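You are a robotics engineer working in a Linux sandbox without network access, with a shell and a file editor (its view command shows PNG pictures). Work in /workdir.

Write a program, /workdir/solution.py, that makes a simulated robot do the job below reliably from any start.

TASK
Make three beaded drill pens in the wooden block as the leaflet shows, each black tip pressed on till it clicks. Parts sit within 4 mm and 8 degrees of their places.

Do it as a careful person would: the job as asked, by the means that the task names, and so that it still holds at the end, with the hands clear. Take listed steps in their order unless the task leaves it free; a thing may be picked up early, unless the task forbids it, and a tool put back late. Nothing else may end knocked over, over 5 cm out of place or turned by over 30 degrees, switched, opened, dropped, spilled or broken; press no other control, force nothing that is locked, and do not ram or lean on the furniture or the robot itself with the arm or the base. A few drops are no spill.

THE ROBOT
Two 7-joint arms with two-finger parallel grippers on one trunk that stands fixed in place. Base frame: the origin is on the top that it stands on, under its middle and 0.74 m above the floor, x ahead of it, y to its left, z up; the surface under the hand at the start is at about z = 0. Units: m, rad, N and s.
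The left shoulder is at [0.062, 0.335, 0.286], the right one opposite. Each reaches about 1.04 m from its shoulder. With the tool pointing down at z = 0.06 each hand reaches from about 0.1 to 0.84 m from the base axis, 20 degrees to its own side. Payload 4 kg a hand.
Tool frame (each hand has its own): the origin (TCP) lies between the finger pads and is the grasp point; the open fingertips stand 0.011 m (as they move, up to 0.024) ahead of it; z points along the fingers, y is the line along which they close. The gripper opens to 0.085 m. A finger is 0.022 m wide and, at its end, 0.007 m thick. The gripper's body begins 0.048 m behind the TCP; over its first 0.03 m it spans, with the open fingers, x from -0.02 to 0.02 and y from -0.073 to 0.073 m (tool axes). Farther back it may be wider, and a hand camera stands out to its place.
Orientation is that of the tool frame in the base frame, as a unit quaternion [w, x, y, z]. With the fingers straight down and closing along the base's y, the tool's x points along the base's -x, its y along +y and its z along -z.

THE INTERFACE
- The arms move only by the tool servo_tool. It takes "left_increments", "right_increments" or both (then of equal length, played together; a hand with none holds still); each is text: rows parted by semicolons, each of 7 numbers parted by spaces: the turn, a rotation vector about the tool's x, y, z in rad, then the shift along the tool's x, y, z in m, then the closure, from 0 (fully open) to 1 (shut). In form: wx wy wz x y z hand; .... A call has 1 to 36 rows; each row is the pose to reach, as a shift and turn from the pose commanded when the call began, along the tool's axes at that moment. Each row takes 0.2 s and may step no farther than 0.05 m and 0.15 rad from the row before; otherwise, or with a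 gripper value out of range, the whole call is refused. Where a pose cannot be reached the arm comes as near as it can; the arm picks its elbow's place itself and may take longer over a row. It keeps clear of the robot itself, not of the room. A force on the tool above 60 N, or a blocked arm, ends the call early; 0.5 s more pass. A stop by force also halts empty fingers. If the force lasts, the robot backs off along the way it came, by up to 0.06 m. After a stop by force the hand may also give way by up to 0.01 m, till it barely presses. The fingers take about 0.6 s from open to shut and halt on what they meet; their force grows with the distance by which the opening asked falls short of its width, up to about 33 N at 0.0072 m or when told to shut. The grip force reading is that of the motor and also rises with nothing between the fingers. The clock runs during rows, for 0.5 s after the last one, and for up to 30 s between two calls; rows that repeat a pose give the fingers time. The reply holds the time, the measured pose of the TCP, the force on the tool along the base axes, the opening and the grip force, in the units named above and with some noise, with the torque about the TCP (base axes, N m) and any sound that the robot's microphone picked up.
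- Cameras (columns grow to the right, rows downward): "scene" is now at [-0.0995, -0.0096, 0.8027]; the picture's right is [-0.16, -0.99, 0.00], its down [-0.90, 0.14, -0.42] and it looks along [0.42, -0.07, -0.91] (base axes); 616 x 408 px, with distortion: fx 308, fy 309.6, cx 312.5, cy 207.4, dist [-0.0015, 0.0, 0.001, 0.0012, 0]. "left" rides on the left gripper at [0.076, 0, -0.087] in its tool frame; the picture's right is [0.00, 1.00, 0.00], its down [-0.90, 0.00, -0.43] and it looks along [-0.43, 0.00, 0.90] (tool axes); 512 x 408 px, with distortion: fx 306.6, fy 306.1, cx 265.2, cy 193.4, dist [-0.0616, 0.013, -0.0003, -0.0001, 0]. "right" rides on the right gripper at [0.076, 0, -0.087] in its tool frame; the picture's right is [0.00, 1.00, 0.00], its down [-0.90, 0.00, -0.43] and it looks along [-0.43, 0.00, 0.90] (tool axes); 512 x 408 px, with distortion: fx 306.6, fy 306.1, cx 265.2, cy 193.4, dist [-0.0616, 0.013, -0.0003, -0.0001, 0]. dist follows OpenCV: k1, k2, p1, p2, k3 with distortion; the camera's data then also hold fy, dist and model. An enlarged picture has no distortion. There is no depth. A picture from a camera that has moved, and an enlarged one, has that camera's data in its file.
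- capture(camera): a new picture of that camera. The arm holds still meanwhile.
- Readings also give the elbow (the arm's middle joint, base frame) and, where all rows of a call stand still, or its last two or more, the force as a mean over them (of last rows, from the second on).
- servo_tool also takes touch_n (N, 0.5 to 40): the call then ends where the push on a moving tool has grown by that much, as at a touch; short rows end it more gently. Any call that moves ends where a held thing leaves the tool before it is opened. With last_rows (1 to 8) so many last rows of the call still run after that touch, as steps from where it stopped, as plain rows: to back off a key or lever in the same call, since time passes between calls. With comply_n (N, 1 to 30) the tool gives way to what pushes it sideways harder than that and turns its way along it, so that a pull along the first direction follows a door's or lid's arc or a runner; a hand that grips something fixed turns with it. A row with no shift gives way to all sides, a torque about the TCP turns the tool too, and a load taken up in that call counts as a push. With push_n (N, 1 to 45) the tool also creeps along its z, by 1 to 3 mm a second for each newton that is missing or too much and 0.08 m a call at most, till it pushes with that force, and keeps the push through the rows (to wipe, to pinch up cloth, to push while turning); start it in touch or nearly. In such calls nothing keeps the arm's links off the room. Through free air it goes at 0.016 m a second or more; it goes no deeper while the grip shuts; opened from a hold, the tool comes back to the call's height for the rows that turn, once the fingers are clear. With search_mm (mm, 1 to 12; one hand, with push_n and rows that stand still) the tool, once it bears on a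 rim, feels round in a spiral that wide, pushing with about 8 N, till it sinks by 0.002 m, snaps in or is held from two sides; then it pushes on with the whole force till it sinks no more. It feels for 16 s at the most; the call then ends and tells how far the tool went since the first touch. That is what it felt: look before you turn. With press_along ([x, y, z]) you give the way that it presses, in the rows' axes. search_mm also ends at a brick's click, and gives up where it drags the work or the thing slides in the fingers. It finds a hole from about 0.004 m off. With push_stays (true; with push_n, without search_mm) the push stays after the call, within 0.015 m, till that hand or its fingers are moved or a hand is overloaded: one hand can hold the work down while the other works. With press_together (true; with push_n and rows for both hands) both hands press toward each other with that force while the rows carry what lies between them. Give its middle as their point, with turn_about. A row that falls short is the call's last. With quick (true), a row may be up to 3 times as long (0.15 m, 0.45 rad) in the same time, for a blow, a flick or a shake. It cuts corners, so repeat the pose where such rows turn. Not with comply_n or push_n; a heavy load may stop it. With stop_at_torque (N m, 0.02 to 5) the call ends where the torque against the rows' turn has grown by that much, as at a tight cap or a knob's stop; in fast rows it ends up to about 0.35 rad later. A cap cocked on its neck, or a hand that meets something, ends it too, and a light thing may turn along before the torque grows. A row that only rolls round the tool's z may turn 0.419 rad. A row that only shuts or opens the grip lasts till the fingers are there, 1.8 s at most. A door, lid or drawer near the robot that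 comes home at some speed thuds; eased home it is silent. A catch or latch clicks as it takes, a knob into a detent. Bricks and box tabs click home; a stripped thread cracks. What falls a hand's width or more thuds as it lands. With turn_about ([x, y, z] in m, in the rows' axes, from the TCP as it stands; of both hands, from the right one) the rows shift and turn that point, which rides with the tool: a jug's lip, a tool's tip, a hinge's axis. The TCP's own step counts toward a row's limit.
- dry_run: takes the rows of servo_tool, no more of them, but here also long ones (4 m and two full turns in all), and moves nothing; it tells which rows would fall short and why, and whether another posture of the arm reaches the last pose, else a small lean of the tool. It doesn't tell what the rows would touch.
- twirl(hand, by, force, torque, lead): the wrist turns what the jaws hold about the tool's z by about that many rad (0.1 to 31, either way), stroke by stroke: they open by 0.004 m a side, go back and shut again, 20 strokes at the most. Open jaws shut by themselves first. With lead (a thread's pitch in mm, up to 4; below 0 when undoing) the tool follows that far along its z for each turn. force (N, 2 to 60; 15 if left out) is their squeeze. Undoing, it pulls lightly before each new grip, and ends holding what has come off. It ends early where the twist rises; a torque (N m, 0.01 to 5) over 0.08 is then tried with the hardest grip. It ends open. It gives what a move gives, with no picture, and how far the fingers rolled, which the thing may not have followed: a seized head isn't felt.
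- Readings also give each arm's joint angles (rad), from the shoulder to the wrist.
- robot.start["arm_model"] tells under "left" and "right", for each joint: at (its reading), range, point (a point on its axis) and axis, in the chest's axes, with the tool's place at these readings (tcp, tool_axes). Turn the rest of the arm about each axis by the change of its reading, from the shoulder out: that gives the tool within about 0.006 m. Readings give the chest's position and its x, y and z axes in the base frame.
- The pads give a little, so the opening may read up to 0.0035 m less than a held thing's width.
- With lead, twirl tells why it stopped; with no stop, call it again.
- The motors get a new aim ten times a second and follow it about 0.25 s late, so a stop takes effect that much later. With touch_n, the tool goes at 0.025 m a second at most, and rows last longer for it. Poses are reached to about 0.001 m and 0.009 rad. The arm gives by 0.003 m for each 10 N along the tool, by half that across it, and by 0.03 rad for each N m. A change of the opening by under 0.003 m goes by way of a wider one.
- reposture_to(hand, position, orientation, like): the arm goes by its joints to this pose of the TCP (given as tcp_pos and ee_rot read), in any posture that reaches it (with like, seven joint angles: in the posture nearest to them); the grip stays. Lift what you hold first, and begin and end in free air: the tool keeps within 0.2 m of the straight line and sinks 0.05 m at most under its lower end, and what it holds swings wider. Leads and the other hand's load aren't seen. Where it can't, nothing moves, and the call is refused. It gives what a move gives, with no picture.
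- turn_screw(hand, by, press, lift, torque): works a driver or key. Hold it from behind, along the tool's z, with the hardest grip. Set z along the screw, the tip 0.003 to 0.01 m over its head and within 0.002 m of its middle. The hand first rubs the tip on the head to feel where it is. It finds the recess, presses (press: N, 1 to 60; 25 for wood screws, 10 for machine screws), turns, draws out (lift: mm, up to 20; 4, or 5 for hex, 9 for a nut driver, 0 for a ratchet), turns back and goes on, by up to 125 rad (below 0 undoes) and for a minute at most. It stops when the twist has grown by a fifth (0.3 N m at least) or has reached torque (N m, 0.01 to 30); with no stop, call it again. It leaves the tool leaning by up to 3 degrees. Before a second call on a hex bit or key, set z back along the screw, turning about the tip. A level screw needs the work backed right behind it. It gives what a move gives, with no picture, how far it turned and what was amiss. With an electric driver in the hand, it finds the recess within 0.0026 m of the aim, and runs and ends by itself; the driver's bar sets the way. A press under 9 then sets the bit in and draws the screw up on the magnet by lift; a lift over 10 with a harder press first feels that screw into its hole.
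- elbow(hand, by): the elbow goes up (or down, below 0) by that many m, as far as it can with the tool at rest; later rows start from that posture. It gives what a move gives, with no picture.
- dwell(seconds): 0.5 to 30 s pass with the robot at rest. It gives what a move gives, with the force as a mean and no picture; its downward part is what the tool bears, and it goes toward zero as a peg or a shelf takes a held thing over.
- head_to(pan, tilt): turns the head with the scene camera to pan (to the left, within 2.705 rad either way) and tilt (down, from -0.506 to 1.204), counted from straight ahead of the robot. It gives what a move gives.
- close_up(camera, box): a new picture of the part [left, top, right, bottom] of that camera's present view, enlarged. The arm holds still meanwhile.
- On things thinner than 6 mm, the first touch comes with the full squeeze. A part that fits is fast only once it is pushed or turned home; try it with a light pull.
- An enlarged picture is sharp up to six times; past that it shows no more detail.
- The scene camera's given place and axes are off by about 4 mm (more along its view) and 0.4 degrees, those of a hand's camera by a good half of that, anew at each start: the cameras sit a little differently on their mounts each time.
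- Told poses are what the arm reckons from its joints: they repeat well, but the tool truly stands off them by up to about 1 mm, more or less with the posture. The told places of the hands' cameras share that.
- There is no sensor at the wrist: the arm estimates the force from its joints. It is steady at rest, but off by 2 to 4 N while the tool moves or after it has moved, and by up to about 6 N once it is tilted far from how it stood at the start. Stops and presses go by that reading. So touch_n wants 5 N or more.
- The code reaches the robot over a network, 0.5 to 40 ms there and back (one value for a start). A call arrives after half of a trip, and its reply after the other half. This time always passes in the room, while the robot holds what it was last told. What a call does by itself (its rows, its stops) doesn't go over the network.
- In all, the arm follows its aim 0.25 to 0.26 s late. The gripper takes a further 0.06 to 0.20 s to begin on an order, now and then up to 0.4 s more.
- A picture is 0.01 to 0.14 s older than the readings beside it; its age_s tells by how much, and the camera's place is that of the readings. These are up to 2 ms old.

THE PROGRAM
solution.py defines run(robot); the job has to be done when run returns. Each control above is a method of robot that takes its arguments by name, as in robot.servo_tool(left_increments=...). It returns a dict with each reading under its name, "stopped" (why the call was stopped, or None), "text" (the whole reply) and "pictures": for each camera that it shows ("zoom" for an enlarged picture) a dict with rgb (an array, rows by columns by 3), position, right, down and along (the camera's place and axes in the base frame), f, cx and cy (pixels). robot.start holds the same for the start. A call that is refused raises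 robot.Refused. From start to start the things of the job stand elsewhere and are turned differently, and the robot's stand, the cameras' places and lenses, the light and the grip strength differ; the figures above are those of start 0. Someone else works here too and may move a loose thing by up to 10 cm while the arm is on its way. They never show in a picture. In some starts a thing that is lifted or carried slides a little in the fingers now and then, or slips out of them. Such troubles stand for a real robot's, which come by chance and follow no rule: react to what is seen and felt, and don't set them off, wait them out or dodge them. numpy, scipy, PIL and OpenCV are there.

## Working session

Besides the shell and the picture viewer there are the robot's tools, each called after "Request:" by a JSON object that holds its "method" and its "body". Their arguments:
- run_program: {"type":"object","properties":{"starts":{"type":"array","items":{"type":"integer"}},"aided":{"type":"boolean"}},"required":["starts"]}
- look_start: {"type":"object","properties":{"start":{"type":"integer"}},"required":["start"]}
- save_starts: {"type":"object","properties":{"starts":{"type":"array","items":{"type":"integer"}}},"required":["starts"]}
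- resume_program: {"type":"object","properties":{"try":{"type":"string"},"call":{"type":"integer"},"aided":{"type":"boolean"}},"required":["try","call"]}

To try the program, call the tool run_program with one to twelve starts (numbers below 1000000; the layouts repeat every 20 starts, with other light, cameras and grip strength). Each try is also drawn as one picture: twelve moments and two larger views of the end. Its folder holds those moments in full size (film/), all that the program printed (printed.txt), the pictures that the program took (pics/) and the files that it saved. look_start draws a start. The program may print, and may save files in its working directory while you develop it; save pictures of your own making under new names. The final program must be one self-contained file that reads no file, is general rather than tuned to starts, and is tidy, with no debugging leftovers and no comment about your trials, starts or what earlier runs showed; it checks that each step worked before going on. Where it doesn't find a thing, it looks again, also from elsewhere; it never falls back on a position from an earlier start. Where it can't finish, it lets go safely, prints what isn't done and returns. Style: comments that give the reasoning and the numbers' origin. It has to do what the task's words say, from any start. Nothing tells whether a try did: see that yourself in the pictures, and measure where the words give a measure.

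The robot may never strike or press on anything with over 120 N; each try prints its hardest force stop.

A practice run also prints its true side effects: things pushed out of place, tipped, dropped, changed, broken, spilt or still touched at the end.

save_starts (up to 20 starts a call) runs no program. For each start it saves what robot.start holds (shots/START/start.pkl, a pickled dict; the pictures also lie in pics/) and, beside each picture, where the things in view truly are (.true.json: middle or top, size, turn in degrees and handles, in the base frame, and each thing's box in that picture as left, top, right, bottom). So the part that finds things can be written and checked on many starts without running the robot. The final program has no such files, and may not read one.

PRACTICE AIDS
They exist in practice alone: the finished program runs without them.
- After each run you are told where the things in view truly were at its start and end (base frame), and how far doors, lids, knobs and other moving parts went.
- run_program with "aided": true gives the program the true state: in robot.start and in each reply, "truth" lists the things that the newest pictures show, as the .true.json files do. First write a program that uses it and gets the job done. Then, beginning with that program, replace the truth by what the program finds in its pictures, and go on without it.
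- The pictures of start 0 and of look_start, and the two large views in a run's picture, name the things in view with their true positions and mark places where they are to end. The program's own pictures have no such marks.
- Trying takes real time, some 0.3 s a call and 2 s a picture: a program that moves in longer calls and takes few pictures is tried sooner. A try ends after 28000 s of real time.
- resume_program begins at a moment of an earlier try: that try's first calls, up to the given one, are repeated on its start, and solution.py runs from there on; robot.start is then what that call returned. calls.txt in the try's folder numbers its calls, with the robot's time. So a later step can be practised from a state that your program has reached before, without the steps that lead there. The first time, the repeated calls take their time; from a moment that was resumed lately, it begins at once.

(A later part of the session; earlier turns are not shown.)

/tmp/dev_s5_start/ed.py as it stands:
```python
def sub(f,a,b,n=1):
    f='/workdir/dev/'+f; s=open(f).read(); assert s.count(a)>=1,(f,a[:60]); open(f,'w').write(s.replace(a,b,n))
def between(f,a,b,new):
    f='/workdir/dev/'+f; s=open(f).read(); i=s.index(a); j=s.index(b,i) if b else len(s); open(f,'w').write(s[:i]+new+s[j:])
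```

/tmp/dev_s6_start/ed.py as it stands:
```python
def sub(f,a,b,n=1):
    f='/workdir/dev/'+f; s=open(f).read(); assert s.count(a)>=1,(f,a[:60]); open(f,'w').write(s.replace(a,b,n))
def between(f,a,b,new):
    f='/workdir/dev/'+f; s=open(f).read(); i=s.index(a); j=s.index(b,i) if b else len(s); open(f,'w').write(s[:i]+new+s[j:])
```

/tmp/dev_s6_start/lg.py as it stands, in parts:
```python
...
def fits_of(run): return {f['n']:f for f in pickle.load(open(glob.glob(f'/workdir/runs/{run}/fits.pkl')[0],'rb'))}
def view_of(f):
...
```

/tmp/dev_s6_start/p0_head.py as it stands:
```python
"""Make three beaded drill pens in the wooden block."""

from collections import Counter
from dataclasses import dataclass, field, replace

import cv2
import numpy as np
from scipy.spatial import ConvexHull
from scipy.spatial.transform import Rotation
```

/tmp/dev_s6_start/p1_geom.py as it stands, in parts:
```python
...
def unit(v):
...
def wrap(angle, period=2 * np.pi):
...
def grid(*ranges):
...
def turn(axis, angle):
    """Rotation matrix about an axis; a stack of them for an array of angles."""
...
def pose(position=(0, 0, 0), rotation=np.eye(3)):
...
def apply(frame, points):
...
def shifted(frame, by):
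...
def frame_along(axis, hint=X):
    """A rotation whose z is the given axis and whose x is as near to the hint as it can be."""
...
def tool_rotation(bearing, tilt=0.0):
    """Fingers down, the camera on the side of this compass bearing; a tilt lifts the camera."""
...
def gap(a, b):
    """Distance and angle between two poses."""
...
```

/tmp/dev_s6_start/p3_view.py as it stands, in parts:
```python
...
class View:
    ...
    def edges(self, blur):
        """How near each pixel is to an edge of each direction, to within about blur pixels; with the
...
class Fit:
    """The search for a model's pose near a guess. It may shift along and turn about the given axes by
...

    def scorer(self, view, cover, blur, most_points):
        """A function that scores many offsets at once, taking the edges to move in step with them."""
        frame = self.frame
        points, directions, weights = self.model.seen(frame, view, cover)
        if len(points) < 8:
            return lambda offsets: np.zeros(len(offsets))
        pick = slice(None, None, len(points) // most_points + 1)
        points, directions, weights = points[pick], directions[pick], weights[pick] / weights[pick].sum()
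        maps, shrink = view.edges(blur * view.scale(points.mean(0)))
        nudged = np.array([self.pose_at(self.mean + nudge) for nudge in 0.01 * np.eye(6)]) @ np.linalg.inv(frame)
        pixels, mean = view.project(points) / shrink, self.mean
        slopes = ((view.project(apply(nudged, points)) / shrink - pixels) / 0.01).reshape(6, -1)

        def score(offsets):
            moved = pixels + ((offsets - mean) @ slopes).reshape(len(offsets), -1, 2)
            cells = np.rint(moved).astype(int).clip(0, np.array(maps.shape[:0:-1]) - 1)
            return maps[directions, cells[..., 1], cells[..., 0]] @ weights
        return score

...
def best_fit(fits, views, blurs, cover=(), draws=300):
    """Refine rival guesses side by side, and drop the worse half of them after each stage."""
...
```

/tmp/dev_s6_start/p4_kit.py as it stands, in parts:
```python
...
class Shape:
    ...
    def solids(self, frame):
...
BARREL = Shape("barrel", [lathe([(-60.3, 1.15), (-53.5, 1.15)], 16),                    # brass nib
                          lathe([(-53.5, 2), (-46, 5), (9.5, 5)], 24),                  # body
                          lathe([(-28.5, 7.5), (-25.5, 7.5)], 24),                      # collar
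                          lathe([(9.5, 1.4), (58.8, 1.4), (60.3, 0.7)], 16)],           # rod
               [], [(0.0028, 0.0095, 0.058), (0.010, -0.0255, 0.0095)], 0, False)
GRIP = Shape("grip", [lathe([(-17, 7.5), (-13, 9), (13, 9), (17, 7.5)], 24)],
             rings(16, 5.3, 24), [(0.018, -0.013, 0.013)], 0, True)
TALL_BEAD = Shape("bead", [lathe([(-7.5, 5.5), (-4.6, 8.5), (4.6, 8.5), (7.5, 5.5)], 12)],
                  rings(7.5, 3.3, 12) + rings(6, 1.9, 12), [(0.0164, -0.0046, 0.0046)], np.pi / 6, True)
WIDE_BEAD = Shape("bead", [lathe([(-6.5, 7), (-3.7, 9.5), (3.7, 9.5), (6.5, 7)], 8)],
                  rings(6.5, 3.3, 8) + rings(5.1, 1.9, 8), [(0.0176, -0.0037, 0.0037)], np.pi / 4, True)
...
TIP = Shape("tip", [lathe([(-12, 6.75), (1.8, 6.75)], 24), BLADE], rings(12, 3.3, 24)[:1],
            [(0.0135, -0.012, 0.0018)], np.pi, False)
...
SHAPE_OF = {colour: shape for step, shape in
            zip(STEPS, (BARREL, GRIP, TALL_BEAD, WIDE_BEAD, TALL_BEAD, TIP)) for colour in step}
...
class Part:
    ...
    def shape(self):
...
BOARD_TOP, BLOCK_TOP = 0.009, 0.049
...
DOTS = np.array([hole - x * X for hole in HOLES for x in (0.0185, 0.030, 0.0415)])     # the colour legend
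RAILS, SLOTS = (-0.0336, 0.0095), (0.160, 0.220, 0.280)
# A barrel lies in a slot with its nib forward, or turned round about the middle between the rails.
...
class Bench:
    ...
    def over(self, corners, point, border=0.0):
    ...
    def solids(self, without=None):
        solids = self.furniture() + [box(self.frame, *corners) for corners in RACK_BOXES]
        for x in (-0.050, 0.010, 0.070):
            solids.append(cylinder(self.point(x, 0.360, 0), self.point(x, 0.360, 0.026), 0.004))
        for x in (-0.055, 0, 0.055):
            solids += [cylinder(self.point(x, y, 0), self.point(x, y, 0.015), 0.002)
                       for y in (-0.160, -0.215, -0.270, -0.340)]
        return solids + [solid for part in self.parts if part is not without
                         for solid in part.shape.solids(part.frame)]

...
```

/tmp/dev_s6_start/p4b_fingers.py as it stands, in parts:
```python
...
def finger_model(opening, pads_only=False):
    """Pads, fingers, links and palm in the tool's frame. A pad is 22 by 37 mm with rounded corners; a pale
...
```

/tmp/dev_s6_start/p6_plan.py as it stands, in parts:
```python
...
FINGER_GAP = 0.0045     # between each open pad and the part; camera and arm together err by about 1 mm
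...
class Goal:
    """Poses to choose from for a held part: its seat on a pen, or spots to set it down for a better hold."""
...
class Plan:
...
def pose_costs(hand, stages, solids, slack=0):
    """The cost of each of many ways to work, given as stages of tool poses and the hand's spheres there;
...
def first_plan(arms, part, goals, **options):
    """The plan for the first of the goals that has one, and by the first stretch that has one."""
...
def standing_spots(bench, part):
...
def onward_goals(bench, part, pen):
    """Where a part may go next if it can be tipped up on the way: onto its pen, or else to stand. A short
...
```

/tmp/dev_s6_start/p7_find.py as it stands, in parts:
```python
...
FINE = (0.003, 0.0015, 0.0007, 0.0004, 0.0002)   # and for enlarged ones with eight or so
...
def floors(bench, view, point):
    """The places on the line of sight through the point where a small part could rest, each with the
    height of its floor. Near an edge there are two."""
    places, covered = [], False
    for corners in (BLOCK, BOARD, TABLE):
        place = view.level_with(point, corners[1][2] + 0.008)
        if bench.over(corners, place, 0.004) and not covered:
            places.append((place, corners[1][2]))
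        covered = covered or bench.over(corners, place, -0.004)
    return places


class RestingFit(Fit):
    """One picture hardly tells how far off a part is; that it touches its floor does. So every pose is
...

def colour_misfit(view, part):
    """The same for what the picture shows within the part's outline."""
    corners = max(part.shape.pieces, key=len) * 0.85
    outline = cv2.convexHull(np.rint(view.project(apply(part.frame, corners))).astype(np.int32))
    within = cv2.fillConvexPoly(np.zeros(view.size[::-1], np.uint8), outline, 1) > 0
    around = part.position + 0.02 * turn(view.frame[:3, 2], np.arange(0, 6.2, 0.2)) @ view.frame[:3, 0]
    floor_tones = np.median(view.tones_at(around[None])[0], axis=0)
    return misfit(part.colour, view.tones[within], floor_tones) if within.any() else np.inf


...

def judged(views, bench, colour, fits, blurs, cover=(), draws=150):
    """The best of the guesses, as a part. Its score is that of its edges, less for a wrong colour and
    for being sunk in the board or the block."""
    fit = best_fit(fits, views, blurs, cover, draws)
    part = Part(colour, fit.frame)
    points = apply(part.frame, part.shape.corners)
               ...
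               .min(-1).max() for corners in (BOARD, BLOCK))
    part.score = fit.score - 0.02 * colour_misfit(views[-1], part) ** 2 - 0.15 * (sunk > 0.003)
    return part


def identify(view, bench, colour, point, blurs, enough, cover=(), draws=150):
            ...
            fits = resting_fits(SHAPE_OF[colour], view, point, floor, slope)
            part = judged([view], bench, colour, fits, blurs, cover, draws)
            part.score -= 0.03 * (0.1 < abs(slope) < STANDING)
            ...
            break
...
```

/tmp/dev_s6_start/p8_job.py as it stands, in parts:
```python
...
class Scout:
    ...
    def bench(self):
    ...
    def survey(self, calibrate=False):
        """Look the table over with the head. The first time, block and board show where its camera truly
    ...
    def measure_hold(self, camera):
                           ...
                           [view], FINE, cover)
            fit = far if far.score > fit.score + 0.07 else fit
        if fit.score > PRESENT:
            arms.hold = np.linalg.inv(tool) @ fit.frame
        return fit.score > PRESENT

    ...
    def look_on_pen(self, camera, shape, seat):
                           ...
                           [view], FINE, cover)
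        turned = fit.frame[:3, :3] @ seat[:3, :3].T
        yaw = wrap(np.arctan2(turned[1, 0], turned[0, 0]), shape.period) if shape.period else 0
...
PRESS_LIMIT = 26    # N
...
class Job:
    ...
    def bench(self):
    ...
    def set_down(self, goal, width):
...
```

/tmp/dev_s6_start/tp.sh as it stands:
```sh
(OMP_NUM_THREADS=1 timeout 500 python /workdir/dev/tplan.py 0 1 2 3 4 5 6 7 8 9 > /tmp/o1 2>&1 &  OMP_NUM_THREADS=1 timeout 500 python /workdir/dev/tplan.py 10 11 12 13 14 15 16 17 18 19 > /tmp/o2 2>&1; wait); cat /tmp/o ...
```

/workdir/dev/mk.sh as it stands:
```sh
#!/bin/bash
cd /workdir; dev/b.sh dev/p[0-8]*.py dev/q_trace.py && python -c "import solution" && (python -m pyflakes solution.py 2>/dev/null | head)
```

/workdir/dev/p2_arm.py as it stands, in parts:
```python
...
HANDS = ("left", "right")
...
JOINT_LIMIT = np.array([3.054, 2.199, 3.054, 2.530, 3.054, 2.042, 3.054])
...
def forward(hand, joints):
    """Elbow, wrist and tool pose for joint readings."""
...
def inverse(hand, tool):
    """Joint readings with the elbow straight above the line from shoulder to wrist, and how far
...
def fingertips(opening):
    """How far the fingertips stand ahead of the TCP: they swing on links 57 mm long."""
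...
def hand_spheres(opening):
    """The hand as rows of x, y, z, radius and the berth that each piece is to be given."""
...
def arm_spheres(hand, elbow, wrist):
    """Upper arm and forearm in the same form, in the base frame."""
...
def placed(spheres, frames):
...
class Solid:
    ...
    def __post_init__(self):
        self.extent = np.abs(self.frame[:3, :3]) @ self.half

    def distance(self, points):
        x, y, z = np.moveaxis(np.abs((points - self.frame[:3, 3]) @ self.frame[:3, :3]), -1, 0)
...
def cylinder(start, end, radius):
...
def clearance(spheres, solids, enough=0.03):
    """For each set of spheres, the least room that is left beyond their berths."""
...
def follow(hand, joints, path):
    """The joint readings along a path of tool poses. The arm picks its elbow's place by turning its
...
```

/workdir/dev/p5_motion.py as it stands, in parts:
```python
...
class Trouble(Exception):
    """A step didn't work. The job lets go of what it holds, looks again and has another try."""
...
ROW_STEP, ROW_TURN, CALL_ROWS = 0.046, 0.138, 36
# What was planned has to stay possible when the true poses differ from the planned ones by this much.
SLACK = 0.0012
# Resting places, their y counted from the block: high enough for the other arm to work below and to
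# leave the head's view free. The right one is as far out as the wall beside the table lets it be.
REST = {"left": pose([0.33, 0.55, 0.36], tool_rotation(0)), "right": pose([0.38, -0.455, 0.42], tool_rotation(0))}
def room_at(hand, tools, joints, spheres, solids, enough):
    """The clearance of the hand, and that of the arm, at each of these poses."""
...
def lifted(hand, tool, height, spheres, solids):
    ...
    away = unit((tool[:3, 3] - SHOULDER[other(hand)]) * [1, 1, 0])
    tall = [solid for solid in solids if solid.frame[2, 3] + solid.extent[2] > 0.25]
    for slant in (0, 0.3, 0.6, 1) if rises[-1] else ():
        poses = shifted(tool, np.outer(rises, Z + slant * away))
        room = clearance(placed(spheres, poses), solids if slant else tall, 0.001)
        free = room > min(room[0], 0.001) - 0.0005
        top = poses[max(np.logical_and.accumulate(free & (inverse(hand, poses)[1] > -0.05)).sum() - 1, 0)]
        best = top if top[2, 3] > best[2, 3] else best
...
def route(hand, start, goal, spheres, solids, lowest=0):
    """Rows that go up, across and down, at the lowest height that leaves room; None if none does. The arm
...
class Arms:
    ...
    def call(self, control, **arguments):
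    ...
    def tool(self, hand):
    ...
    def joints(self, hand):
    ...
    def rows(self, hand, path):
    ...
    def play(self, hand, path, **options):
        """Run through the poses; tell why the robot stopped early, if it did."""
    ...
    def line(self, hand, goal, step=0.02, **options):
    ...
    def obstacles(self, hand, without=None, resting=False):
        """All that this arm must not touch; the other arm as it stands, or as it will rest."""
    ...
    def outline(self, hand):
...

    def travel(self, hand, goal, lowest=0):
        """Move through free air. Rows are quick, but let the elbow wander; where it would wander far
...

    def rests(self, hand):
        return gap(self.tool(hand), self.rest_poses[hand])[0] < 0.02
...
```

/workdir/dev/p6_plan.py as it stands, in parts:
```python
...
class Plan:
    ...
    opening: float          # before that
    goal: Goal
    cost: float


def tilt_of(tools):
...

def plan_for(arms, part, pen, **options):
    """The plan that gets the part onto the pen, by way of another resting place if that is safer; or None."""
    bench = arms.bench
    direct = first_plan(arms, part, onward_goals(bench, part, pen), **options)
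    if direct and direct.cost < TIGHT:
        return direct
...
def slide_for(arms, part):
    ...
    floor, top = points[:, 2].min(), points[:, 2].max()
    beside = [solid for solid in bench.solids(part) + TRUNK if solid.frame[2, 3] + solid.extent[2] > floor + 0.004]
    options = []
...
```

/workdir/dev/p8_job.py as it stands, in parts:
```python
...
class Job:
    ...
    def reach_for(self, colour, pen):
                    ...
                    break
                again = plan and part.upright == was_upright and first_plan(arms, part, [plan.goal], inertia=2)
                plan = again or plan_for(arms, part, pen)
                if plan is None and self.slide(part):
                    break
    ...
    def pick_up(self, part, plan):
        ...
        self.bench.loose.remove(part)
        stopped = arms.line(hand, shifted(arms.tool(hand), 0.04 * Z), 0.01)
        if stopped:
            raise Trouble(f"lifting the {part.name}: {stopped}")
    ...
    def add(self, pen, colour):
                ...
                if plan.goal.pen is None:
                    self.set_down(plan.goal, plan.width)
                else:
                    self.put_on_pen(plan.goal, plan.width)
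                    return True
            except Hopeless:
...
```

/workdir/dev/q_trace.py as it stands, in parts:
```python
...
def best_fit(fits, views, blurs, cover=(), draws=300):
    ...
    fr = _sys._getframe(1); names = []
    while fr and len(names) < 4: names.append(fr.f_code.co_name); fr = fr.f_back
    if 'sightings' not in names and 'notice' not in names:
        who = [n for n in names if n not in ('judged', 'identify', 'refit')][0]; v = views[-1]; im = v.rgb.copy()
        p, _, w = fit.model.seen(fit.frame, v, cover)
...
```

```bash
cd /workdir; cat > /tmp/e2.py <<'E'
exec(open('/workdir/dev/ed.py').read())
sub('p5_motion.py','''        room = clearance(placed(spheres, poses), solids if slant else tall, 0.001)
        free = room > min(room[0], 0.001) - 0.0005
''','''        room = clearance(placed(spheres, poses), solids if slant else tall)
        free = room > min(room[0], 0.001) - 0.0005 + np.minimum(0.1 * slant * rises, 0.009)
''')
sub('p5_motion.py','''SLACK = 0.0012
''','''SLACK = 0.0012
ARM_EXCESS = 0.019      # with their berth, the arm's spheres are so much thicker than its links
''')
between('p5_motion.py','    def travel(','    def rests(','''    def arrived(self, hand, goal):
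        distance, angle = gap(self.tool(hand), goal)
        return distance < 0.01 and angle < 0.05

    def suits_rows(self, hand, path):
        """Rows are quick, but let the elbow wander. Tell whether it stays near its place and clear of
        things along this path, and whether the robot agrees that every row can be reached."""
        course = follow(hand, self.joints(hand), path)
        elbows, wrists, _ = forward(hand, course)
        return (np.linalg.norm(elbows[-1] - forward(hand, inverse(hand, path[-1])[0])[0]) < 0.10
                and np.all(np.abs(course) < JOINT_LIMIT - 0.02)
                and clearance(arm_spheres(hand, elbows, wrists), self.obstacles(hand)).min() > 0
                and "fall short" not in self.call(
                    "dry_run", **self.rows(hand, path[::-1][::-(-len(path) // CALL_ROWS)][::-1]))["text"])

    def reposture(self, hand, goal):
        """Go there by the joints, which also rights the elbow; tell whether that could be done. The way
        depends on the posture that the arm is truly in, so it is checked from that one."""
        course = np.linspace(self.joints(hand), inverse(hand, goal)[0], 80)
        by_hand, by_arm = room_at(hand, forward(hand, course)[2], course, self.outline(hand),
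                                  self.bench.solids(), 0.001)
        if by_hand.min() < min(by_hand[0], 0) - SLACK or by_arm.min() < min(by_arm[0], 0) - ARM_EXCESS / 2:
            return False
        try:
            self.call("reposture_to", hand=hand, position=goal[:3, 3].tolist(), like=course[-1].tolist(),
                      orientation=Rotation.from_matrix(goal[:3, :3]).as_quat()[[3, 0, 1, 2]].tolist())
        except Trouble:     # the robot itself wants more room for that
            return False
        return True

    def travel(self, hand, goal, lowest=0):
        """Move through free air: by rows if they suit, else across by the joints, higher up if need be."""
        way = route(hand, self.tool(hand), goal, self.outline(hand), self.obstacles(hand), lowest)
        if way is None or lowest > 0.45:
            raise Trouble(f"the {hand} arm finds no free way")
        up, across, down = way
        if self.suits_rows(hand, np.concatenate(way)):
            stopped = self.play(hand, np.concatenate(way))
        else:
            stopped = self.play(hand, up)
            if not stopped and not self.reposture(hand, across[-1]):
                return self.travel(hand, goal, max(lowest, across[-1, 2, 3]) + 0.07)
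            stopped = stopped or self.reply["stopped"] or self.play(hand, down)
        if stopped or not self.arrived(hand, goal):
            raise Trouble(f"the {hand} arm didn't arrive: {stopped or 'it fell short'}")

''')
E
python /tmp/e2.py; sed -i 's/    def arrived(self, hand, goal):/    def arrived(self, hand, goal):/' dev/p5_motion.py; cp /tmp/o1 /tmp/o1_old; cp /tmp/o2 /tmp/o2_old; time sh dev/tp.sh | cut -c1-900
```

```text
0 13s <0.4>; sil r 3.7 w3 t10/80 (-0,6); <0.4>; sil r 3.2 w3 t15/75 (0,7); <0.4>; sil r 3.2 w3 t10/80 (-2,10); bla l 9.0 t35/55 (2,0) ->LAY 8s
1 6s <0.4>; sil r 3.8 w3 t10/80 (0,7); <0.4>; sil r 3.2 w3 t10/80 (0,7); <0.4>; sil r 3.8 w3 t5/85 (4,10); lil l 5.2 t18/60 (-2,5)
2 16s <0.4>; sil r 5.4 w3 t25/75 (-0,6); NOWATCH0; sil r 1.3 w3 t11/7 (-0,10) ->LAY 4s; <0.6>; sil r 6.0 w3 t18/80 (4,5); NOWATCH0; sil r 2.7 w3 t21/7 (0,10) ->LAY 6s; <0.4>; sil r 3.2 w3 t11/80 (-0,7)
3 38s <0.4>; sil r 3.7 w3 t10/80 (-0,6); <0.4>; sil r 3.1 w3 t10/80 (-0,6); <0.4>; sil r 3.1 w3 t10/80 (-0,10); lil r 2.9 t26/7 (0,4) ->LAY 15s; lil l 6.8 t40/50 (0,1); pur l 7.3 t30/60 (2,2); SLIDE black right z33 t43 [-16. -28.   0.] 7+0s; bla l 6.1 t12/5 (2,2) ->LAY 8s; bla l 8.1 t35/55 (2,0) ->LAY
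4 34s <0.4>; sil r 3.7 w3 t10/80 (-0,6); <0.4>; sil r 3.6 w3 t5/85 (4,7); <0.5>; sil r 4.3 w3 t22/80 (0,6); pur l 7.2 t55/35 (-6,5); SLIDE black left z30 t14 [-16. -28.   0.] 9+0s; bla l 3.7 t8/5 (-0,2) ->LAY 9s; bla l 8.6 t35/55 (2,0) ->LAY 7s
5 6s <0.4>; sil r 3.6 w3 t10/80 (-0,6); <0.4>; sil r 3.1 w3 t10/80 (-0,6); <0.4>; sil r 3.2 w3 t10/80 (-2,10); tea l 4.5 t4/55 (8,5); blu l 7.4 t50/40 (-6,3)
6 20s <0.4>; sil r 5.7 w3 t25/75 (2,5); NOWATCH0; sil r 2.1 w3 t11/7 (-0,10) ->LAY 6s; <0.4>; sil r 3.9 w3 t21/75 (-0,6); NOWATCH0; sil r 2.7 w3 t21/7 (0,10) ->LAY 6s; <0.4>; sil r 3.2 w3 t11/80 (-0,7); red r 5.4 t30/30 (8,4)
7 15s <0.4>; sil r 3.7 w3 t10/80 (-0,7); <0.4>; sil r 3.2 w3 t10/80 (-0,7); <0.4>; sil r 3.6 w3 t5/85 (4,7); bla l 5.1 t4/0 (8,3) ->LAY 8s; bla l 7.5 t45/45 (-4,1) ->LAY
8 7s <0.4>; sil r 3.8 w3 t15/75 (0,7); <0.4>; sil r 3.0 w3 t10/80 (-0,6); <0.4>; sil r 3.2 w3 t10/80 (-2,10); lil r 6.5 t29/60 (-4,3)
9 18s <0.4>; sil r 3.8 w3 t10/80 (-0,6); <0.4>; sil r 3.1 w3 t10/80 (-0,6); <0.4>; sil r 3.3 w3 t10/80 (-2,10); lil r 2.5 t23/15 (0,4) ->LAY 12s; lil r 5.5 t30/60 (2,1)
10 7s <0.4>; sil r 3.8 w3 t15/75 (0,7); <0.4>; sil r 3.0 w3 t10/80 (-0,6); <0.4>; sil r 3.2 w3 t10/80 (-2,10)
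11 6s <0.4>; sil r 3.8 w3 t10/80 (-0,6); <0.4>; sil r 3.1 w3 t10/80 (-0,6); <0.5>; sil r 4.1 w3 t14/80 (0,6)
12 7s <0.5>; sil r 4.4 w3 t14/80 (2,5); <0.4>; sil r 5.0 w3 t25/75 (-8,8); <0.5>; sil r 4.9 w3 t21/85 (4,9); lil l 6.7 t55/60 (-4,5); tea r 6.4 t35/55 (6,3)
13 41s <0.4>; sil r 3.7 w3 t10/80 (-0,6); <0.5>; sil r 4.8 w3 t28/70 (-0,5); <0.5>; sil r 4.3 w3 t22/80 (0,6); lil r 3.1 t30/30 (-2,2); lil l 4.2 t37/5 (-2,5) ->LAY 13s; lil l 5.1 t30/60 (2,1); blu r 2.2 t0/0 (2,3) ->LAY 17s; blu r 6.2 t50/40 (-6,4)
14 8s <0.4>; sil r 3.8 w3 t10/80 (-0,7); <0.4>; sil r 3.6 w3 t14/80 (0,6); <0.5>; sil r 4.2 w3 t22/80 (0,6)
15 19s <0.4>; sil r 5.4 w3 t25/75 (-0,7); NOWATCH0; sil r 1.3 w3 t11/7 (0,10) ->LAY 6s; <0.6>; sil r 4.2 w3 t18/80 (4,5); NOWATCH0; sil r 1.9 w3 t21/7 (0,10) ->LAY 6s; <0.4>; sil r 3.7 w3 t18/80 (0,6)
16 9s <0.4>; sil r 3.8 w3 t15/75 (0,7); <0.4>; sil r 3.1 w3 t10/80 (-0,6); <0.4>; sil r 3.2 w3 t10/80 (-2,10)
17 6s <0.4>; sil r 3.6 w3 t10/80 (-0,6); <0.4>; sil r 3.1 w3 t10/80 (-0,6); <0.4>; sil r 3.2 w3 t10/80 (-2,10); lil r 5.8 t51/60 (-2,7)
18 10s <0.5>; sil r 4.2 w3 t14/80 (0,7); <0.4>; sil r 4.9 w3 t25/75 (-0,7); NOWATCH0; sil r 1.3 w3 t11/7 (0,7) ->LAY 5s; <0.5>; sil r 3.1 w3 t11/80 (0,6)
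19 6s <0.4>; sil r 3.7 w3 t10/80 (-0,6); <0.4>; sil r 3.6 w3 t5/85 (4,7); <0.4>; sil r 4.3 w3 t11/85 (4,7); red r 3.0 t0/45 (2,5)
real	3m17.009s
user	5m19.313s
sys	0m16.547s
```

```bash
cd /workdir; cat > /tmp/pol.py <<'E'
exec(open('/workdir/dev/lg.py').read())
from copy import copy
SH=dict(barrel=BARREL,grip=GRIP,tall=TALL_BEAD,wide=WIDE_BEAD,tip=TIP)
def polished(fit,shape,view,cover,slide):
    frame=fit.frame; sight=unit(frame[:3,3]-view.position)
    rivals=[]
    spins=np.arange(0,shape.period or 0.1,0.2)
    gs=[frame@pose(rotation=turn(Z,s)) for s in spins]+([shifted(frame,d*sight) for d in (-0.009,-0.006,-0.003,0.003,0.006,0.009)] if slide else [])
    for g in gs:
        r=copy(fit); r.guess,r.mean,r.scatter=g,np.zeros(6),0.25*np.eye(6); rivals.append(r)
    return best_fit(rivals,[view],FINE[2:],cover,300)
for run in sys.argv[1:]:
    F=fits_of(run); t0=time.time(); cnt=0
    ns=sorted(F)
    for n in ns:
        f=F[n]
        if f['shape'] not in SH or f['shape']=='barrel' or f['score']<0.3 or f['who'] not in('inspect','measure_hold','look_on_pen'): continue
        sh=SH[f['shape']]; v=view_of(f); cover=[(finger_model(f['opening']),f['tool'])]; g=f['frame']
        if f['who']=='inspect':
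            if not sh.period: continue
            up=abs(g[2,2])>0.999
            fit=RestingFit(sh,v.position,apply(g,sh.corners)[:,2].min(),g,[0.003,0.003,0,0,0,0.2] if up else [0.002,0.003,0.002,0.26,0.03,0.3],np.eye(3) if up else frame_along(g[:3,2],Z))
        elif f['who']=='measure_hold':
            fit=Fit(sh.model,g,[0.0012,0.0004,0.0012,0.02,0.04,0.05*bool(sh.period)],frame_along(g[:3,2],np.cross(f['tool'][:3,1],g[:3,2])))
        else:
            if not sh.period: continue
            fit=Fit(sh.model,g,[0.0006,0.0006,0.0015,0.01,0.01,0.12]); cover+=[(SHAPE_OF[c].model,fr) for p in f['pens'] for c,fr in p]
        s0=fit.scorer(v,cover,0.0002,1000)(np.zeros((1,6)))[0]
        r=polished(fit,sh,v,cover,f['who']=='measure_hold'); cnt+=1
        d=np.linalg.inv(g)@r.frame; yaw=np.degrees(wrap(np.arctan2(d[1,0],d[0,0]),sh.period)) if sh.period else 0; dist=np.linalg.norm(d[:3,3])*1000
        if r.score>s0+0.03 or abs(yaw)>4 or dist>1: print(run[4:],n,f['who'],f['shape'],'%.2f(%.2f)->%.2f yaw %.0f d %.1f'%(f['score'],s0,r.score,yaw,dist),flush=True)
    print(run,cnt,'%.1fs each'%((time.time()-t0)/cnt))
E
(OMP_NUM_THREADS=1 timeout 500 python /tmp/pol.py 016_start22 016_start23 016_start24 016_start26 016_start27 > /tmp/o1 2>&1 & OMP_NUM_THREADS=1 timeout 500 python /tmp/pol.py 016_start29 016_start32 016_start33 016_start35 016_start38 > /tmp/o2 2>&1; wait); cat /tmp/o1 /tmp/o2
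```

```text
start22 80 measure_hold wide 0.74(0.74)->0.74 yaw 0 d 1.1
start22 116 inspect tip 0.58(0.58)->0.80 yaw -14 d 0.0
start22 117 inspect tip 0.34(0.34)->0.36 yaw -6 d 0.1
start22 118 inspect tip 0.56(0.56)->0.80 yaw -19 d 0.1
start22 119 inspect tip 0.39(0.39)->0.45 yaw -79 d 0.6
start22 126 inspect tip 0.64(0.64)->0.67 yaw -2 d 0.1
start22 127 inspect tip 0.43(0.43)->0.43 yaw -6 d 0.5
start22 133 inspect tip 0.47(0.47)->0.51 yaw -2 d 0.5
start22 141 inspect tip 0.43(0.43)->0.45 yaw -4 d 0.1
start22 142 inspect tip 0.49(0.49)->0.59 yaw 7 d 0.7
start22 149 measure_hold tip 0.70(0.70)->0.73 yaw -2 d 0.4
start22 157 measure_hold tip 0.61(0.61)->0.61 yaw 1 d 1.8
016_start22 68 0.2s each
start23 56 inspect tall 0.66(0.66)->0.76 yaw -8 d 0.4
start23 85 inspect tall 0.44(0.36)->0.38 yaw -6 d 1.0
start23 107 inspect tip 0.31(0.31)->0.34 yaw 0 d 4.0
start23 108 inspect tip 0.79(0.79)->0.80 yaw -89 d 0.2
start23 110 inspect tip 0.65(0.65)->0.65 yaw 5 d 0.1
start23 111 measure_hold tip 0.66(0.66)->0.72 yaw -7 d 0.7
start23 113 inspect tip 0.72(0.72)->0.75 yaw 2 d 0.4
016_start23 55 0.2s each
start24 32 measure_hold grip 0.56(0.56)->0.75 yaw 0 d 9.0
start24 50 inspect tall 0.31(0.31)->0.31 yaw -14 d 0.2
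start24 51 inspect tall 0.61(0.61)->0.71 yaw -7 d 0.3
start24 89 inspect tip 0.32(0.32)->0.31 yaw -0 d 1.2
016_start24 48 0.2s each
start26 81 measure_hold tall 0.63(0.63)->0.66 yaw -1 d 0.3
start26 93 measure_hold wide 0.69(0.69)->0.70 yaw -0 d 1.3
start26 113 measure_hold tip 0.65(0.65)->0.66 yaw 6 d 0.1
016_start26 40 0.2s each
start27 40 measure_hold tall 0.63(0.63)->0.67 yaw 2 d 0.2
start27 73 inspect tip 0.65(0.65)->0.66 yaw -23 d 0.0
start27 74 inspect tip 0.72(0.66)->0.66 yaw -6 d 0.4
start27 79 inspect tip 0.31(0.31)->0.32 yaw -13 d 0.1
start27 81 inspect tip 0.32(0.32)->0.47 yaw -38 d 1.3
start27 82 inspect tip 0.46(0.46)->0.48 yaw -14 d 0.1
start27 85 inspect tip 0.71(0.71)->0.77 yaw 5 d 0.1
016_start27 52 0.2s each
start29 40 measure_hold grip 0.59(0.59)->0.57 yaw 0 d 3.1
start29 84 inspect tip 0.55(0.55)->0.73 yaw 30 d 0.0
start29 86 inspect tip 0.45(0.45)->0.51 yaw -6 d 0.1
start29 87 inspect tip 0.34(0.34)->0.34 yaw 14 d 0.8
start29 88 measure_hold tip 0.56(0.56)->0.73 yaw 27 d 0.3
start29 90 look_on_pen tip 0.54(0.54)->0.78 yaw 25 d 0.1
016_start29 43 0.2s each
start32 56 measure_hold wide 0.72(0.72)->0.72 yaw -1 d 1.1
start32 61 inspect wide 0.33(0.33)->0.38 yaw 14 d 2.2
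start32 64 inspect wide 0.33(0.33)->0.36 yaw -17 d 0.6
start32 67 inspect wide 0.39(0.39)->0.40 yaw -9 d 3.4
start32 71 inspect wide 0.33(0.33)->0.34 yaw -13 d 3.1
start32 77 measure_hold wide 0.69(0.69)->0.69 yaw 0 d 1.2
start32 106 measure_hold tip 0.65(0.65)->0.69 yaw -1 d 0.3
start32 111 inspect tip 0.36(0.36)->0.37 yaw 14 d 0.1
start32 112 inspect tip 0.32(0.32)->0.34 yaw -21 d 1.9
016_start32 52 0.2s each
start33 37 measure_hold grip 0.58(0.58)->0.63 yaw 0 d 0.2
start33 76 inspect tall 0.59(0.59)->0.74 yaw -7 d 0.5
start33 77 inspect tall 0.38(0.38)->0.51 yaw 1 d 0.2
start33 78 inspect tall 0.34(0.34)->0.35 yaw 9 d 0.1
start33 79 inspect tall 0.62(0.62)->0.72 yaw -7 d 0.3
016_start33 50 0.2s each
start35 80 measure_hold tip 0.69(0.69)->0.69 yaw 0 d 2.4
016_start35 41 0.2s each
start38 45 inspect tall 0.58(0.58)->0.73 yaw 8 d 0.2
start38 46 inspect tall 0.39(0.40)->0.50 yaw 6 d 0.5
start38 47 inspect tall 0.37(0.37)->0.39 yaw 6 d 0.0
start38 49 measure_hold tall 0.56(0.56)->0.60 yaw 2 d 0.3
start38 89 inspect tip 0.74(0.74)->0.78 yaw 3 d 0.0
start38 94 measure_hold tip 0.66(0.66)->0.66 yaw -1 d 2.2
start38 100 inspect tip 0.46(0.46)->0.66 yaw -36 d 0.4
start38 101 measure_hold tip 0.63(0.63)->0.67 yaw -2 d 0.9
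016_start38 52 0.2s each
```

```bash
cd /workdir; cat > /tmp/e3.py <<'E'
exec(open('/workdir/dev/ed.py').read())
sub('p0_head.py','from collections import Counter\n','from collections import Counter\nfrom copy import copy\n')
sub('p3_view.py','''    def scorer(self''','''    def rival(self, guess):
        """The same search afresh, and half as wide, round another guess."""
        rival = copy(self)
        rival.guess, rival.mean, rival.scatter = guess, np.zeros(6), np.eye(6) / 4
        return rival

    def scorer(self''')
sub('p7_find.py','''def judged(''','''def polished(fit, shape, view, cover, depths=()):
    """A part that is wrongly turned about its axis, or taken to be nearer or farther than it is, still
    matches most of its edges. So such rivals get a second chance against a close look's best fit."""
    frame = fit.frame
    guesses = [frame @ pose(rotation=turn(Z, spin)) for spin in np.arange(0, shape.period or 0.1, 0.2)]
    guesses += [shifted(frame, depth * unit(frame[:3, 3] - view.position)) for depth in depths]
    best = best_fit([fit.rival(guess) for guess in guesses], [view], FINE[2:], cover)
    return best if best.score > fit.score + 0.02 else fit


def judged(''')
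sub('p7_find.py','''    fit = best_fit(fits, views, blurs, cover, draws)
    part = Part''','''    fit = best_fit(fits, [view], blurs, cover, draws)
    if blurs is FINE:
        fit = polished(fit, SHAPE_OF[colour], view, cover)
    part = Part''')
sub('p7_find.py','def judged(views,','def judged(view,')
sub('p7_find.py','colour_misfit(views[-1], part)','colour_misfit(view, part)')
sub('p7_find.py','judged([view],','judged(view,',9)
sub('p8_job.py','judged([view],','judged(view,',9)
sub('p7_find.py','bench.over(corners, place, 0.004) and','bench.over(corners, place, 0.012) and')
sub('p7_find.py','bench.over(corners, place, -0.004)','bench.over(corners, place, -0.012)')
sub('p8_job.py','''            fit = far if far.score > fit.score + 0.07 else fit
''','''            fit = far if far.score > fit.score + 0.07 else fit
        if shape is not BARREL:
            fit = polished(fit, shape, view, cover, (-0.009, -0.006, -0.003, 0.003, 0.006, 0.009))
''')
sub('p8_job.py','''        turned = fit.frame[:3, :3] @ seat''','''        fit = polished(fit, shape, view, cover)
        turned = fit.frame[:3, :3] @ seat''')
sub('q_trace.py',"not in ('judged', 'identify', 'refit')][0]","not in ('judged', 'identify', 'refit', 'polished')][0]")
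sub('q_trace.py',"while fr and len(names) < 4","while fr and len(names) < 5")
sub('q_trace.py',"    if 'sightings' not in names and 'notice' not in names:","    if 'sightings' not in names and 'notice' not in names and not (names[0] == 'polished' and fit.score < _sys._getframe(1).f_locals['fit'].score + 0.02):")
E
python /tmp/e3.py; grep -n "judged(" dev/p*.py; cat dev/x_pull.py
```

```text
dev/p7_find.py:156:def judged(view, bench, colour, fits, blurs, cover=(), draws=150):
dev/p7_find.py:177:            part = judged(view, bench, colour, fits, blurs, cover, draws)
dev/p7_find.py:199:            part = judged(view, bench, "silver", fits, COARSE)
dev/p8_job.py:213:            rivals += [judged(view, bench, part.colour, [Fit(BARREL.model, way, [0.003, 0.002, 0.0005, 0, 0, 0.01])],

def run(robot):
    np.set_printoptions(precision=2, suppress=True)
    arms = Arms(robot); hand = 'right'
    def show(tag):
        r = arms.reply
        print(tag, 'F', arms.force(hand), 'T', r[hand + '_ft_torque'], 'w', r[hand + '_gripper_width'], r[hand + '_grip_force'], r.get('heard') or '', (r['stopped'] or '')[:60])
    def look(): robot.close_up(camera='right', box=[165, 170, 365, 329])
    centre = np.array([0.3253, -0.0718, 0.0]); away = unit([0.93, -0.37, 0])
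    arms.set_opening(hand, 0.03)
    start = pose(centre + 0.0375 * Z, tool_rotation(np.arctan2(away[1], away[0]) - np.pi / 2))
    arms.settle(hand, start); look()
    arms.set_opening(hand, 0); show('shut')
    pivot = centre + 0.00675 * away + 0.009 * Z
    for a in (5, 10, 15, 20, 25, 30, 35, 40):
        goal = pose(pivot, turn(np.cross(Z, away), np.radians(a))) @ pose(-pivot) @ start
        s = arms.line(hand, goal); show('tilt %d' % a)
        if a % 10 == 0: look()
        if s or np.abs(arms.force(hand)).max() > 30: return
    for up in (3, 6, 10):
        s = arms.line(hand, shifted(goal, up / 1000 * Z)); show('up %d' % up)
        if s: break
    look()
```

```bash
cd /workdir; cat > /tmp/e4.py <<'E'
exec(open('/workdir/dev/ed.py').read())
sub('p4_kit.py','''RAILS, SLOTS =''','''PEGS = np.array([(x, 0.360, 0) for x in (-0.050, 0.010, 0.070)])       # for the grips, and for the small parts:
PINS = np.array([(x, y, 0) for x in (-0.055, 0, 0.055) for y in (-0.160, -0.215, -0.270, -0.340)])
RAILS, SLOTS =''')
between('p4_kit.py','        for x in (-0.050, 0.010, 0.070):','        return solids + [solid for part','''        for feet, height, radius in ((PEGS, 0.026, 0.004), (PINS, 0.015, 0.002)):
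            solids += [cylinder(foot, foot + height * Z, radius) for foot in apply(self.frame, feet)]
''')
sub('p2_arm.py','''        self.extent = np.abs(self.frame[:3, :3]) @ self.half
''','''        self.extent = np.abs(self.frame[:3, :3]) @ self.half
        self.top = self.frame[2, 3] + self.extent[2]
''')
sub('p5_motion.py','solid.frame[2, 3] + solid.extent[2] > 0.25','solid.top > 0.25')
sub('p6_plan.py','solid.frame[2, 3] + solid.extent[2] > floor','solid.top > floor')
sub('p6_plan.py','''    goal: Goal
    cost: float
''','''    goal: Goal
    cost: float
    lever: np.ndarray = ()  # poses that pry the part loose before it is lifted
''')
sub('p6_plan.py','''def plan_for(arms, part, pen, **options):''','''def prying_plan(arms, part):
    """A part that stands askew on one of the board's pins is jammed: a straight pull would lift the board.
    Tipped 40 degrees over the far edge of its foot it comes free; the pads face that way, so that it
    can't swing between them. Then it is set down elsewhere. None if the part isn't jammed."""
    shape, foot = part.shape, part.position * [1, 1, 0]
    off = min(foot - apply(arms.bench.frame, PINS), key=np.linalg.norm)
    if not part.upright or not 0.003 < np.linalg.norm(off) < shape.radius:
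        return None
    shares, plans = np.linspace(0, 1, 21), []
    for skew, side in zip(*grid((-0.8, 0.9, 0.4), (-np.pi / 2, 2, np.pi))):
        bearing = np.arctan2(off[1], off[0]) + skew
        axes = turn(Z, bearing)
        edge = foot + BOARD_TOP * Z + shape.radius * axes[:, 0]
        # The edge rises by 3 mm meanwhile, which keeps the outer finger off the board.
        lever = pose(edge + np.outer(shares, 0.003 * Z), turn(axes[:, 1], 0.7 * shares)) @ pose(
            foot - edge + (BOARD_TOP + 0.0045 + fingertips(shape.width)) * Z, tool_rotation(bearing + side))
        for hand in HANDS:
            solids = [solid for solid in arms.obstacles(hand, part, resting=True) if solid.top > 0.016]
            costs, _ = pose_costs(hand, [(lever, hand_spheres(shape.width + 2 * FINGER_GAP))], solids)
            cost = costs.max() + 5 * abs(skew) + 0.4 * gap(arms.tool(hand), lever[0])[1] + 0.4 * arms.rests(hand)
            plans += [(cost, hand, lever)] * bool(np.isfinite(cost))
    if not plans:
        return None
    cost, hand, lever = min(plans, key=lambda plan: plan[0])
    return Plan(hand, lever[0], shape.width, shape.width + 2 * FINGER_GAP,
                Goal(shape, standing_spots(arms.bench, part)), cost, lever[1:])


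def plan_for(arms, part, pen, **options):''')
sub('p6_plan.py','''    direct = first_plan(arms, part, onward_goals(bench, part, pen), **options)
''','''    direct = prying_plan(arms, part) or first_plan(arms, part, onward_goals(bench, part, pen), **options)
''')
sub('p8_job.py','''                again = plan and part.upright == was_upright and first_plan(arms, part, [plan.goal], inertia=2)
                plan = again or plan_for(arms, part, pen)
''','''                goals = [plan.goal] if plan and part.upright == was_upright else []
                plan = (prying_plan(arms, part) or first_plan(arms, part, goals, inertia=2)
                        or plan_for(arms, part, pen))
''')
sub('p8_job.py','''        stopped = arms.line(hand, shifted(arms.tool(hand), 0.04 * Z), 0.01)
''','''        stopped = (arms.play(hand, plan.lever, touch_n=PRESS_LIMIT)
                   or arms.line(hand, shifted(arms.tool(hand), 0.04 * Z), 0.01))
''')
sub('p8_job.py','''                    self.set_down(plan.goal, plan.width)
                else:''','''                    self.set_down(plan.goal, plan.width)
                    if len(plan.lever):     # that may have nudged the board
                        self.scout.survey()
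                else:''')
E
python /tmp/e4.py; grep -v "fit#" runs/016_start26/trace.txt | grep -n -B6 -A14 "can't be brought" | cut -c1-200 | head -60;  grep -v "fit#" runs/016_start22/trace.txt | grep -n -B3 -A3 "slide\|no free way" | cut -c1-200 | tail -50
```

```text
16- 109.6 inspect True sil[237, 305, 34]L:1.00 slope 0 
17- 109.6 reach_for right cost 5.1 tilt 25 w3  [5s cpu]
18- 116.5 grasp w 2.7 N 18 
19- 125.3    call 86 reposture_to r {} stop: None z 269.9 F [ 3.4  0.6 -5. ] w 2.7
20- 128.8 carry tilt 75 
21- 134.1 look_at left [265.2 210.3  76.5] 
22: 138.0 !! TROUBLE in carry - the silver barrel can't be brought to its place as it is held (call 96)
23- 147.5 carry tilt 12 
24- 153.8 look_at left [222.1 366.1  63.6] 
25- 159.6 lower short 6.0 
26- 173.5 notice lil[387,316,26]:0.72 lil[398,373,26]:0.67 bla[408,-133,21]:0.65 bla[209,-128,21]:0.57 sil[280,393,16]L:0.57 bla[84,-235,12]:0.52 pin[355,246,15]:0.45 red[257,-265,7]:0.42 ora[230,-45,
27- 173.5 plan_for sil[455, 1, 6]L:0.37 -> None [3s cpu]
28- 173.5 plan_for sil[280, 393, 16]L:0.57 -> left cost 3.9 tilt 11 w3 LAY [4s cpu]
29- 210.1    call 133 reposture_to l {} stop: None z 80.8 F [1.1 0.9 0.2] w 30.0
30- 213.2 inspect True sil[227, 390, 20]L:1.00 slope 6 
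31- 218.0 inspect True sil[237, 365, 34]L:1.00 slope 0 
32- 221.7 inspect True sil[236, 365, 34]L:1.00 slope 0 
33- 221.7 reach_for left cost 2.6 tilt 30 w3 LAY [9s cpu]
34- 228.1 grasp w 2.7 N 19 
35- 232.6 carry tilt 33 
36- 232.6 look_at None [286.8 305.2  64. ] 
55- 311.6 inspect True sil[217, 384, 25]L:1.00 slope -14 
56- 311.6 reach_for right cost 5.2 tilt 17 w3 LAY [6s cpu]
57- 319.5 grasp w 2.4 N 28 
58: 321.9 !! TROUBLE in carry - the right arm finds no free way (call 204)
59- 325.1 carry tilt 27 
60- 325.1 look_at None [265.  360.5  63.7] 
61- 330.4 lower short 1.8 
--
277-1330.0 look_at right [ 169.1 -307.6   12. ] 
278-1330.0 inspect True bla[169, -308, 12]:1.00 
279-1330.0 plan_for bla[169, -308, 12]:1.00 -> None [5s cpu]
280:1338.7 !! TROUBLE in slide - the left arm finds no free way (call 957)
281-1338.7 notice bla[169,-308,12]:1.00 [6s cpu]
282-1338.7 plan_for bla[169, -308, 12]:1.00 -> None [6s cpu]
283-1360.8 look_at right [ 168.8 -307.8   12. ] 
284-1360.8 inspect True bla[168, -307, 12]:1.00 
285-1360.8 plan_for bla[168, -307, 12]:1.00 -> None [3s cpu]
286:1367.2 !! TROUBLE in slide - the left arm finds no free way (call 973)
287-1367.2 notice bla[168,-307,12]:1.00 [3s cpu]
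288-1367.2 plan_for bla[168, -307, 12]:1.00 -> None [5s cpu]
289-1382.2 look_at right [ 168.3 -307.2   12. ] 
290-1382.2 inspect True bla[168, -307, 12]:1.00 
291-1382.2 plan_for bla[168, -307, 12]:1.00 -> None [5s cpu]
292:1390.0 !! TROUBLE in slide - the left arm finds no free way (call 989)
293-1390.0 notice bla[168,-307,12]:1.00 [3s cpu]
294-1390.0 plan_for bla[168, -307, 12]:1.00 -> None [4s cpu]
295-1405.1 look_at right [ 168.3 -307.4   12. ] 
296-1405.1 inspect True bla[168, -308, 12]:1.00 
297-1405.1 plan_for bla[168, -308, 12]:1.00 -> None [5s cpu]
298:1413.2 !! TROUBLE in slide - the left arm finds no free way (call 1005)
299-1413.2 notice bla[168,-308,12]:1.00 [5s cpu]
300-1413.2 plan_for bla[168, -308, 12]:1.00 -> None [6s cpu]
301-1432.9 look_at right [ 168.2 -307.6   12. ] 
302-1432.9 inspect True bla[169, -307, 12]:1.00 
303-1432.9 plan_for bla[169, -307, 12]:1.00 -> None [6s cpu]
304:1442.1 !! TROUBLE in slide - the left arm finds no free way (call 1021)
305-1442.1 notice bla[169,-307,12]:1.00 [3s cpu]
306-1442.1 plan_for bla[169, -307, 12]:1.00 -> None [6s cpu]
307-1459.6 look_at right [ 168.7 -307.3   12. ] 
308-1459.6 inspect True bla[169, -307, 12]:1.00 
309-1459.6 plan_for bla[169, -307, 12]:1.00 -> None [6s cpu]
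310:1468.8 !! TROUBLE in slide - the left arm finds no free way (call 1037)
311-1468.8 notice bla[169,-307,12]:1.00 [5s cpu]
312-1468.8 plan_for bla[169, -307, 12]:1.00 -> None [6s cpu]
313-1487.9 look_at right [ 168.6 -307.4   12. ] 
314-1487.9 inspect True bla[168, -307, 12]:1.00 
315-1487.9 plan_for bla[168, -307, 12]:1.00 -> None [5s cpu]
316:1496.4 !! TROUBLE in slide - the left arm finds no free way (call 1053)
317-1496.4 add ===== pen 2 black False (call 1053) [123s cpu]
318-1496.4 END real 2809
```

```bash
cd /workdir; sed -n 1,75p runs/016_start26/trace.txt | cut -c1-170 | grep -v "inspect barrel"; python dev/mont.py 016_start26 3 420 'f01[0-9]*measure*' 'f02[0-2]*measure*'
```

```text
   0.0    fit#1 find_block bench n=8 score 0.56 mm [-5.2  9.   0. ] deg [-0.   0.   4.2]
   0.0    fit#2 find_leaflet other n=8 score 0.49 mm [ 6.7 -3.5  0. ] deg [-0.   0.1 -3.1]
  12.0 camera_correction 0.72 [ 1.7  0.7 -2.2] 
  12.0 camera_correction 0.69 [-0.9 -1.4  3.2] 
  19.7 look_at right [252.8 153.1  49. ] 
  19.7    fit#3 measure_bench bench n=9 score 0.58 mm [-9.2  2.4 -0.4] deg [-0.  -0.   0.2]
  23.2    fit#4 survey bench n=1 score 0.77 mm [ 0.9  6.2 -2.9] deg [ 0.3  0.1 -0.1]
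  23.2 notice lil[387,315,26]:0.71 lil[398,373,26]:0.68 bla[409,-133,21]:0.62 bla[209,-128,21]:0.54 bla[84,-235,12]:0.49 sil[238,305,34]L:0.46 pin[355,246,15]:0.46 ora[23
  23.2 plan_for sil[238, 305, 34]L:0.46 -> right cost 5.3 tilt 14 w3  
  46.0 inspect True sil[237, 304, 34]L:1.00 slope 0 
  46.0 reach_for right cost 4.6 tilt 14 w3  
  52.8 grasp w 2.7 N 17 
  55.4 !! TROUBLE in carry - the right arm didn't arrive: it fell short (call 42)
  58.5 carry tilt 14 
  58.5 look_at None [286.7 305.5  63.3] 
  63.7 lower short 0.6 
  71.4    fit#7 survey board n=1 score 0.76 mm [ 0.   0.1 -0. ] deg [-0.  0. -0.]
  71.4    fit#8 survey block n=1 score 0.85 mm [-0.2 -0.2  0. ] deg [0.  0.  0.1]
  71.4 notice lil[387,316,26]:0.72 lil[398,373,26]:0.66 bla[408,-133,21]:0.62 bla[209,-128,21]:0.55 bla[84,-235,12]:0.52 pin[355,246,15]:0.45 sil[238,306,34]L:0.44 ora[23
  71.4 plan_for sil[455, -1, 6]L:0.35 -> None [4s cpu]
  71.4 plan_for sil[238, 306, 34]L:0.44 -> right cost 5.6 tilt 25 w3  
 109.6 inspect True sil[237, 305, 34]L:1.00 slope 0 
 109.6 reach_for right cost 5.1 tilt 25 w3  [5s cpu]
 116.5 grasp w 2.7 N 18 
 125.3    call 86 reposture_to r {} stop: None z 269.9 F [ 3.4  0.6 -5. ] w 2.7
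 128.8 carry tilt 75 
 134.1 look_at left [265.2 210.3  76.5] 
 134.1    fit#11 measure_hold barrel n=1 score 0.46 mm [-5.5  0.3 -0.3] deg [-0.1  7.6 -0. ]
 138.0 !! TROUBLE in carry - the silver barrel can't be brought to its place as it is held (call 96)
 147.5 carry tilt 12 
 153.8 look_at left [222.1 366.1  63.6] 
 153.8    fit#12 measure_hold barrel n=1 score 0.47 mm [ 0.6 -0.5  2. ] deg [-0.   0.2 -0. ]
 159.6 lower short 6.0 
 173.5    fit#13 survey board n=1 score 0.74 mm [ 0. -0.  0.] deg [-0.  0.  0.]
 173.5    fit#14 survey block n=1 score 0.85 mm [-0.1 -0.  -0. ] deg [ 0.   0.  -0.1]
 173.5 notice lil[387,316,26]:0.72 lil[398,373,26]:0.67 bla[408,-133,21]:0.65 bla[209,-128,21]:0.57 sil[280,393,16]L:0.57 bla[84,-235,12]:0.52 pin[355,246,15]:0.45 red[25
 173.5 plan_for sil[455, 1, 6]L:0.37 -> None [3s cpu]
 173.5 plan_for sil[280, 393, 16]L:0.57 -> left cost 3.9 tilt 11 w3 LAY [4s cpu]
 210.1    call 133 reposture_to l {} stop: None z 80.8 F [1.1 0.9 0.2] w 30.0
 213.2 inspect True sil[227, 390, 20]L:1.00 slope 6 
 218.0 inspect True sil[237, 365, 34]L:1.00 slope 0 
 221.7 inspect True sil[236, 365, 34]L:1.00 slope 0 
 221.7 reach_for left cost 2.6 tilt 30 w3 LAY [9s cpu]
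 228.1 grasp w 2.7 N 19 
 232.6 carry tilt 33 
 232.6 look_at None [286.8 305.2  64. ] 
 237.8 lower short 0.5 
 241.3 plan_for sil[455, 1, 6]L:0.37 -> None [3s cpu]
 241.3 plan_for sil[237, 306, 34]L:0.50 -> right cost 4.5 tilt 18 w3  
 254.9 inspect True sil[238, 305, 33]L:1.00 slope 0 
 254.9 reach_for right cost 5.5 tilt 25 w3  [4s cpu]
 262.4 grasp w 2.7 N 18 
 270.4    call 182 reposture_to r {} stop: None z 270.1 F [ 3.8 -0.3 -3.7] w 2.7
 273.7 carry tilt 75 
 279.7 look_at left [265.4 209.7  77.2] 
 279.7    fit#26 measure_hold barrel n=1 score 0.49 mm [-1.  -0.  -0.3] deg [-0.   0.3 -0. ]
 279.7    fit#27 measure_pen block n=1 score 0.56 mm [ 0.5 -0.6 -0.2] deg [0.  0.  0.1]
 286.9 lower short 0.8 
 290.4    fit#28 look_on_pen barrel n=1 score 0.61 mm [ 0.1 -0.1  0.5] deg [-0.1 -0.1 -0. ]
 290.4 look_on_pen rise 0.5 yaw 0.0 
```

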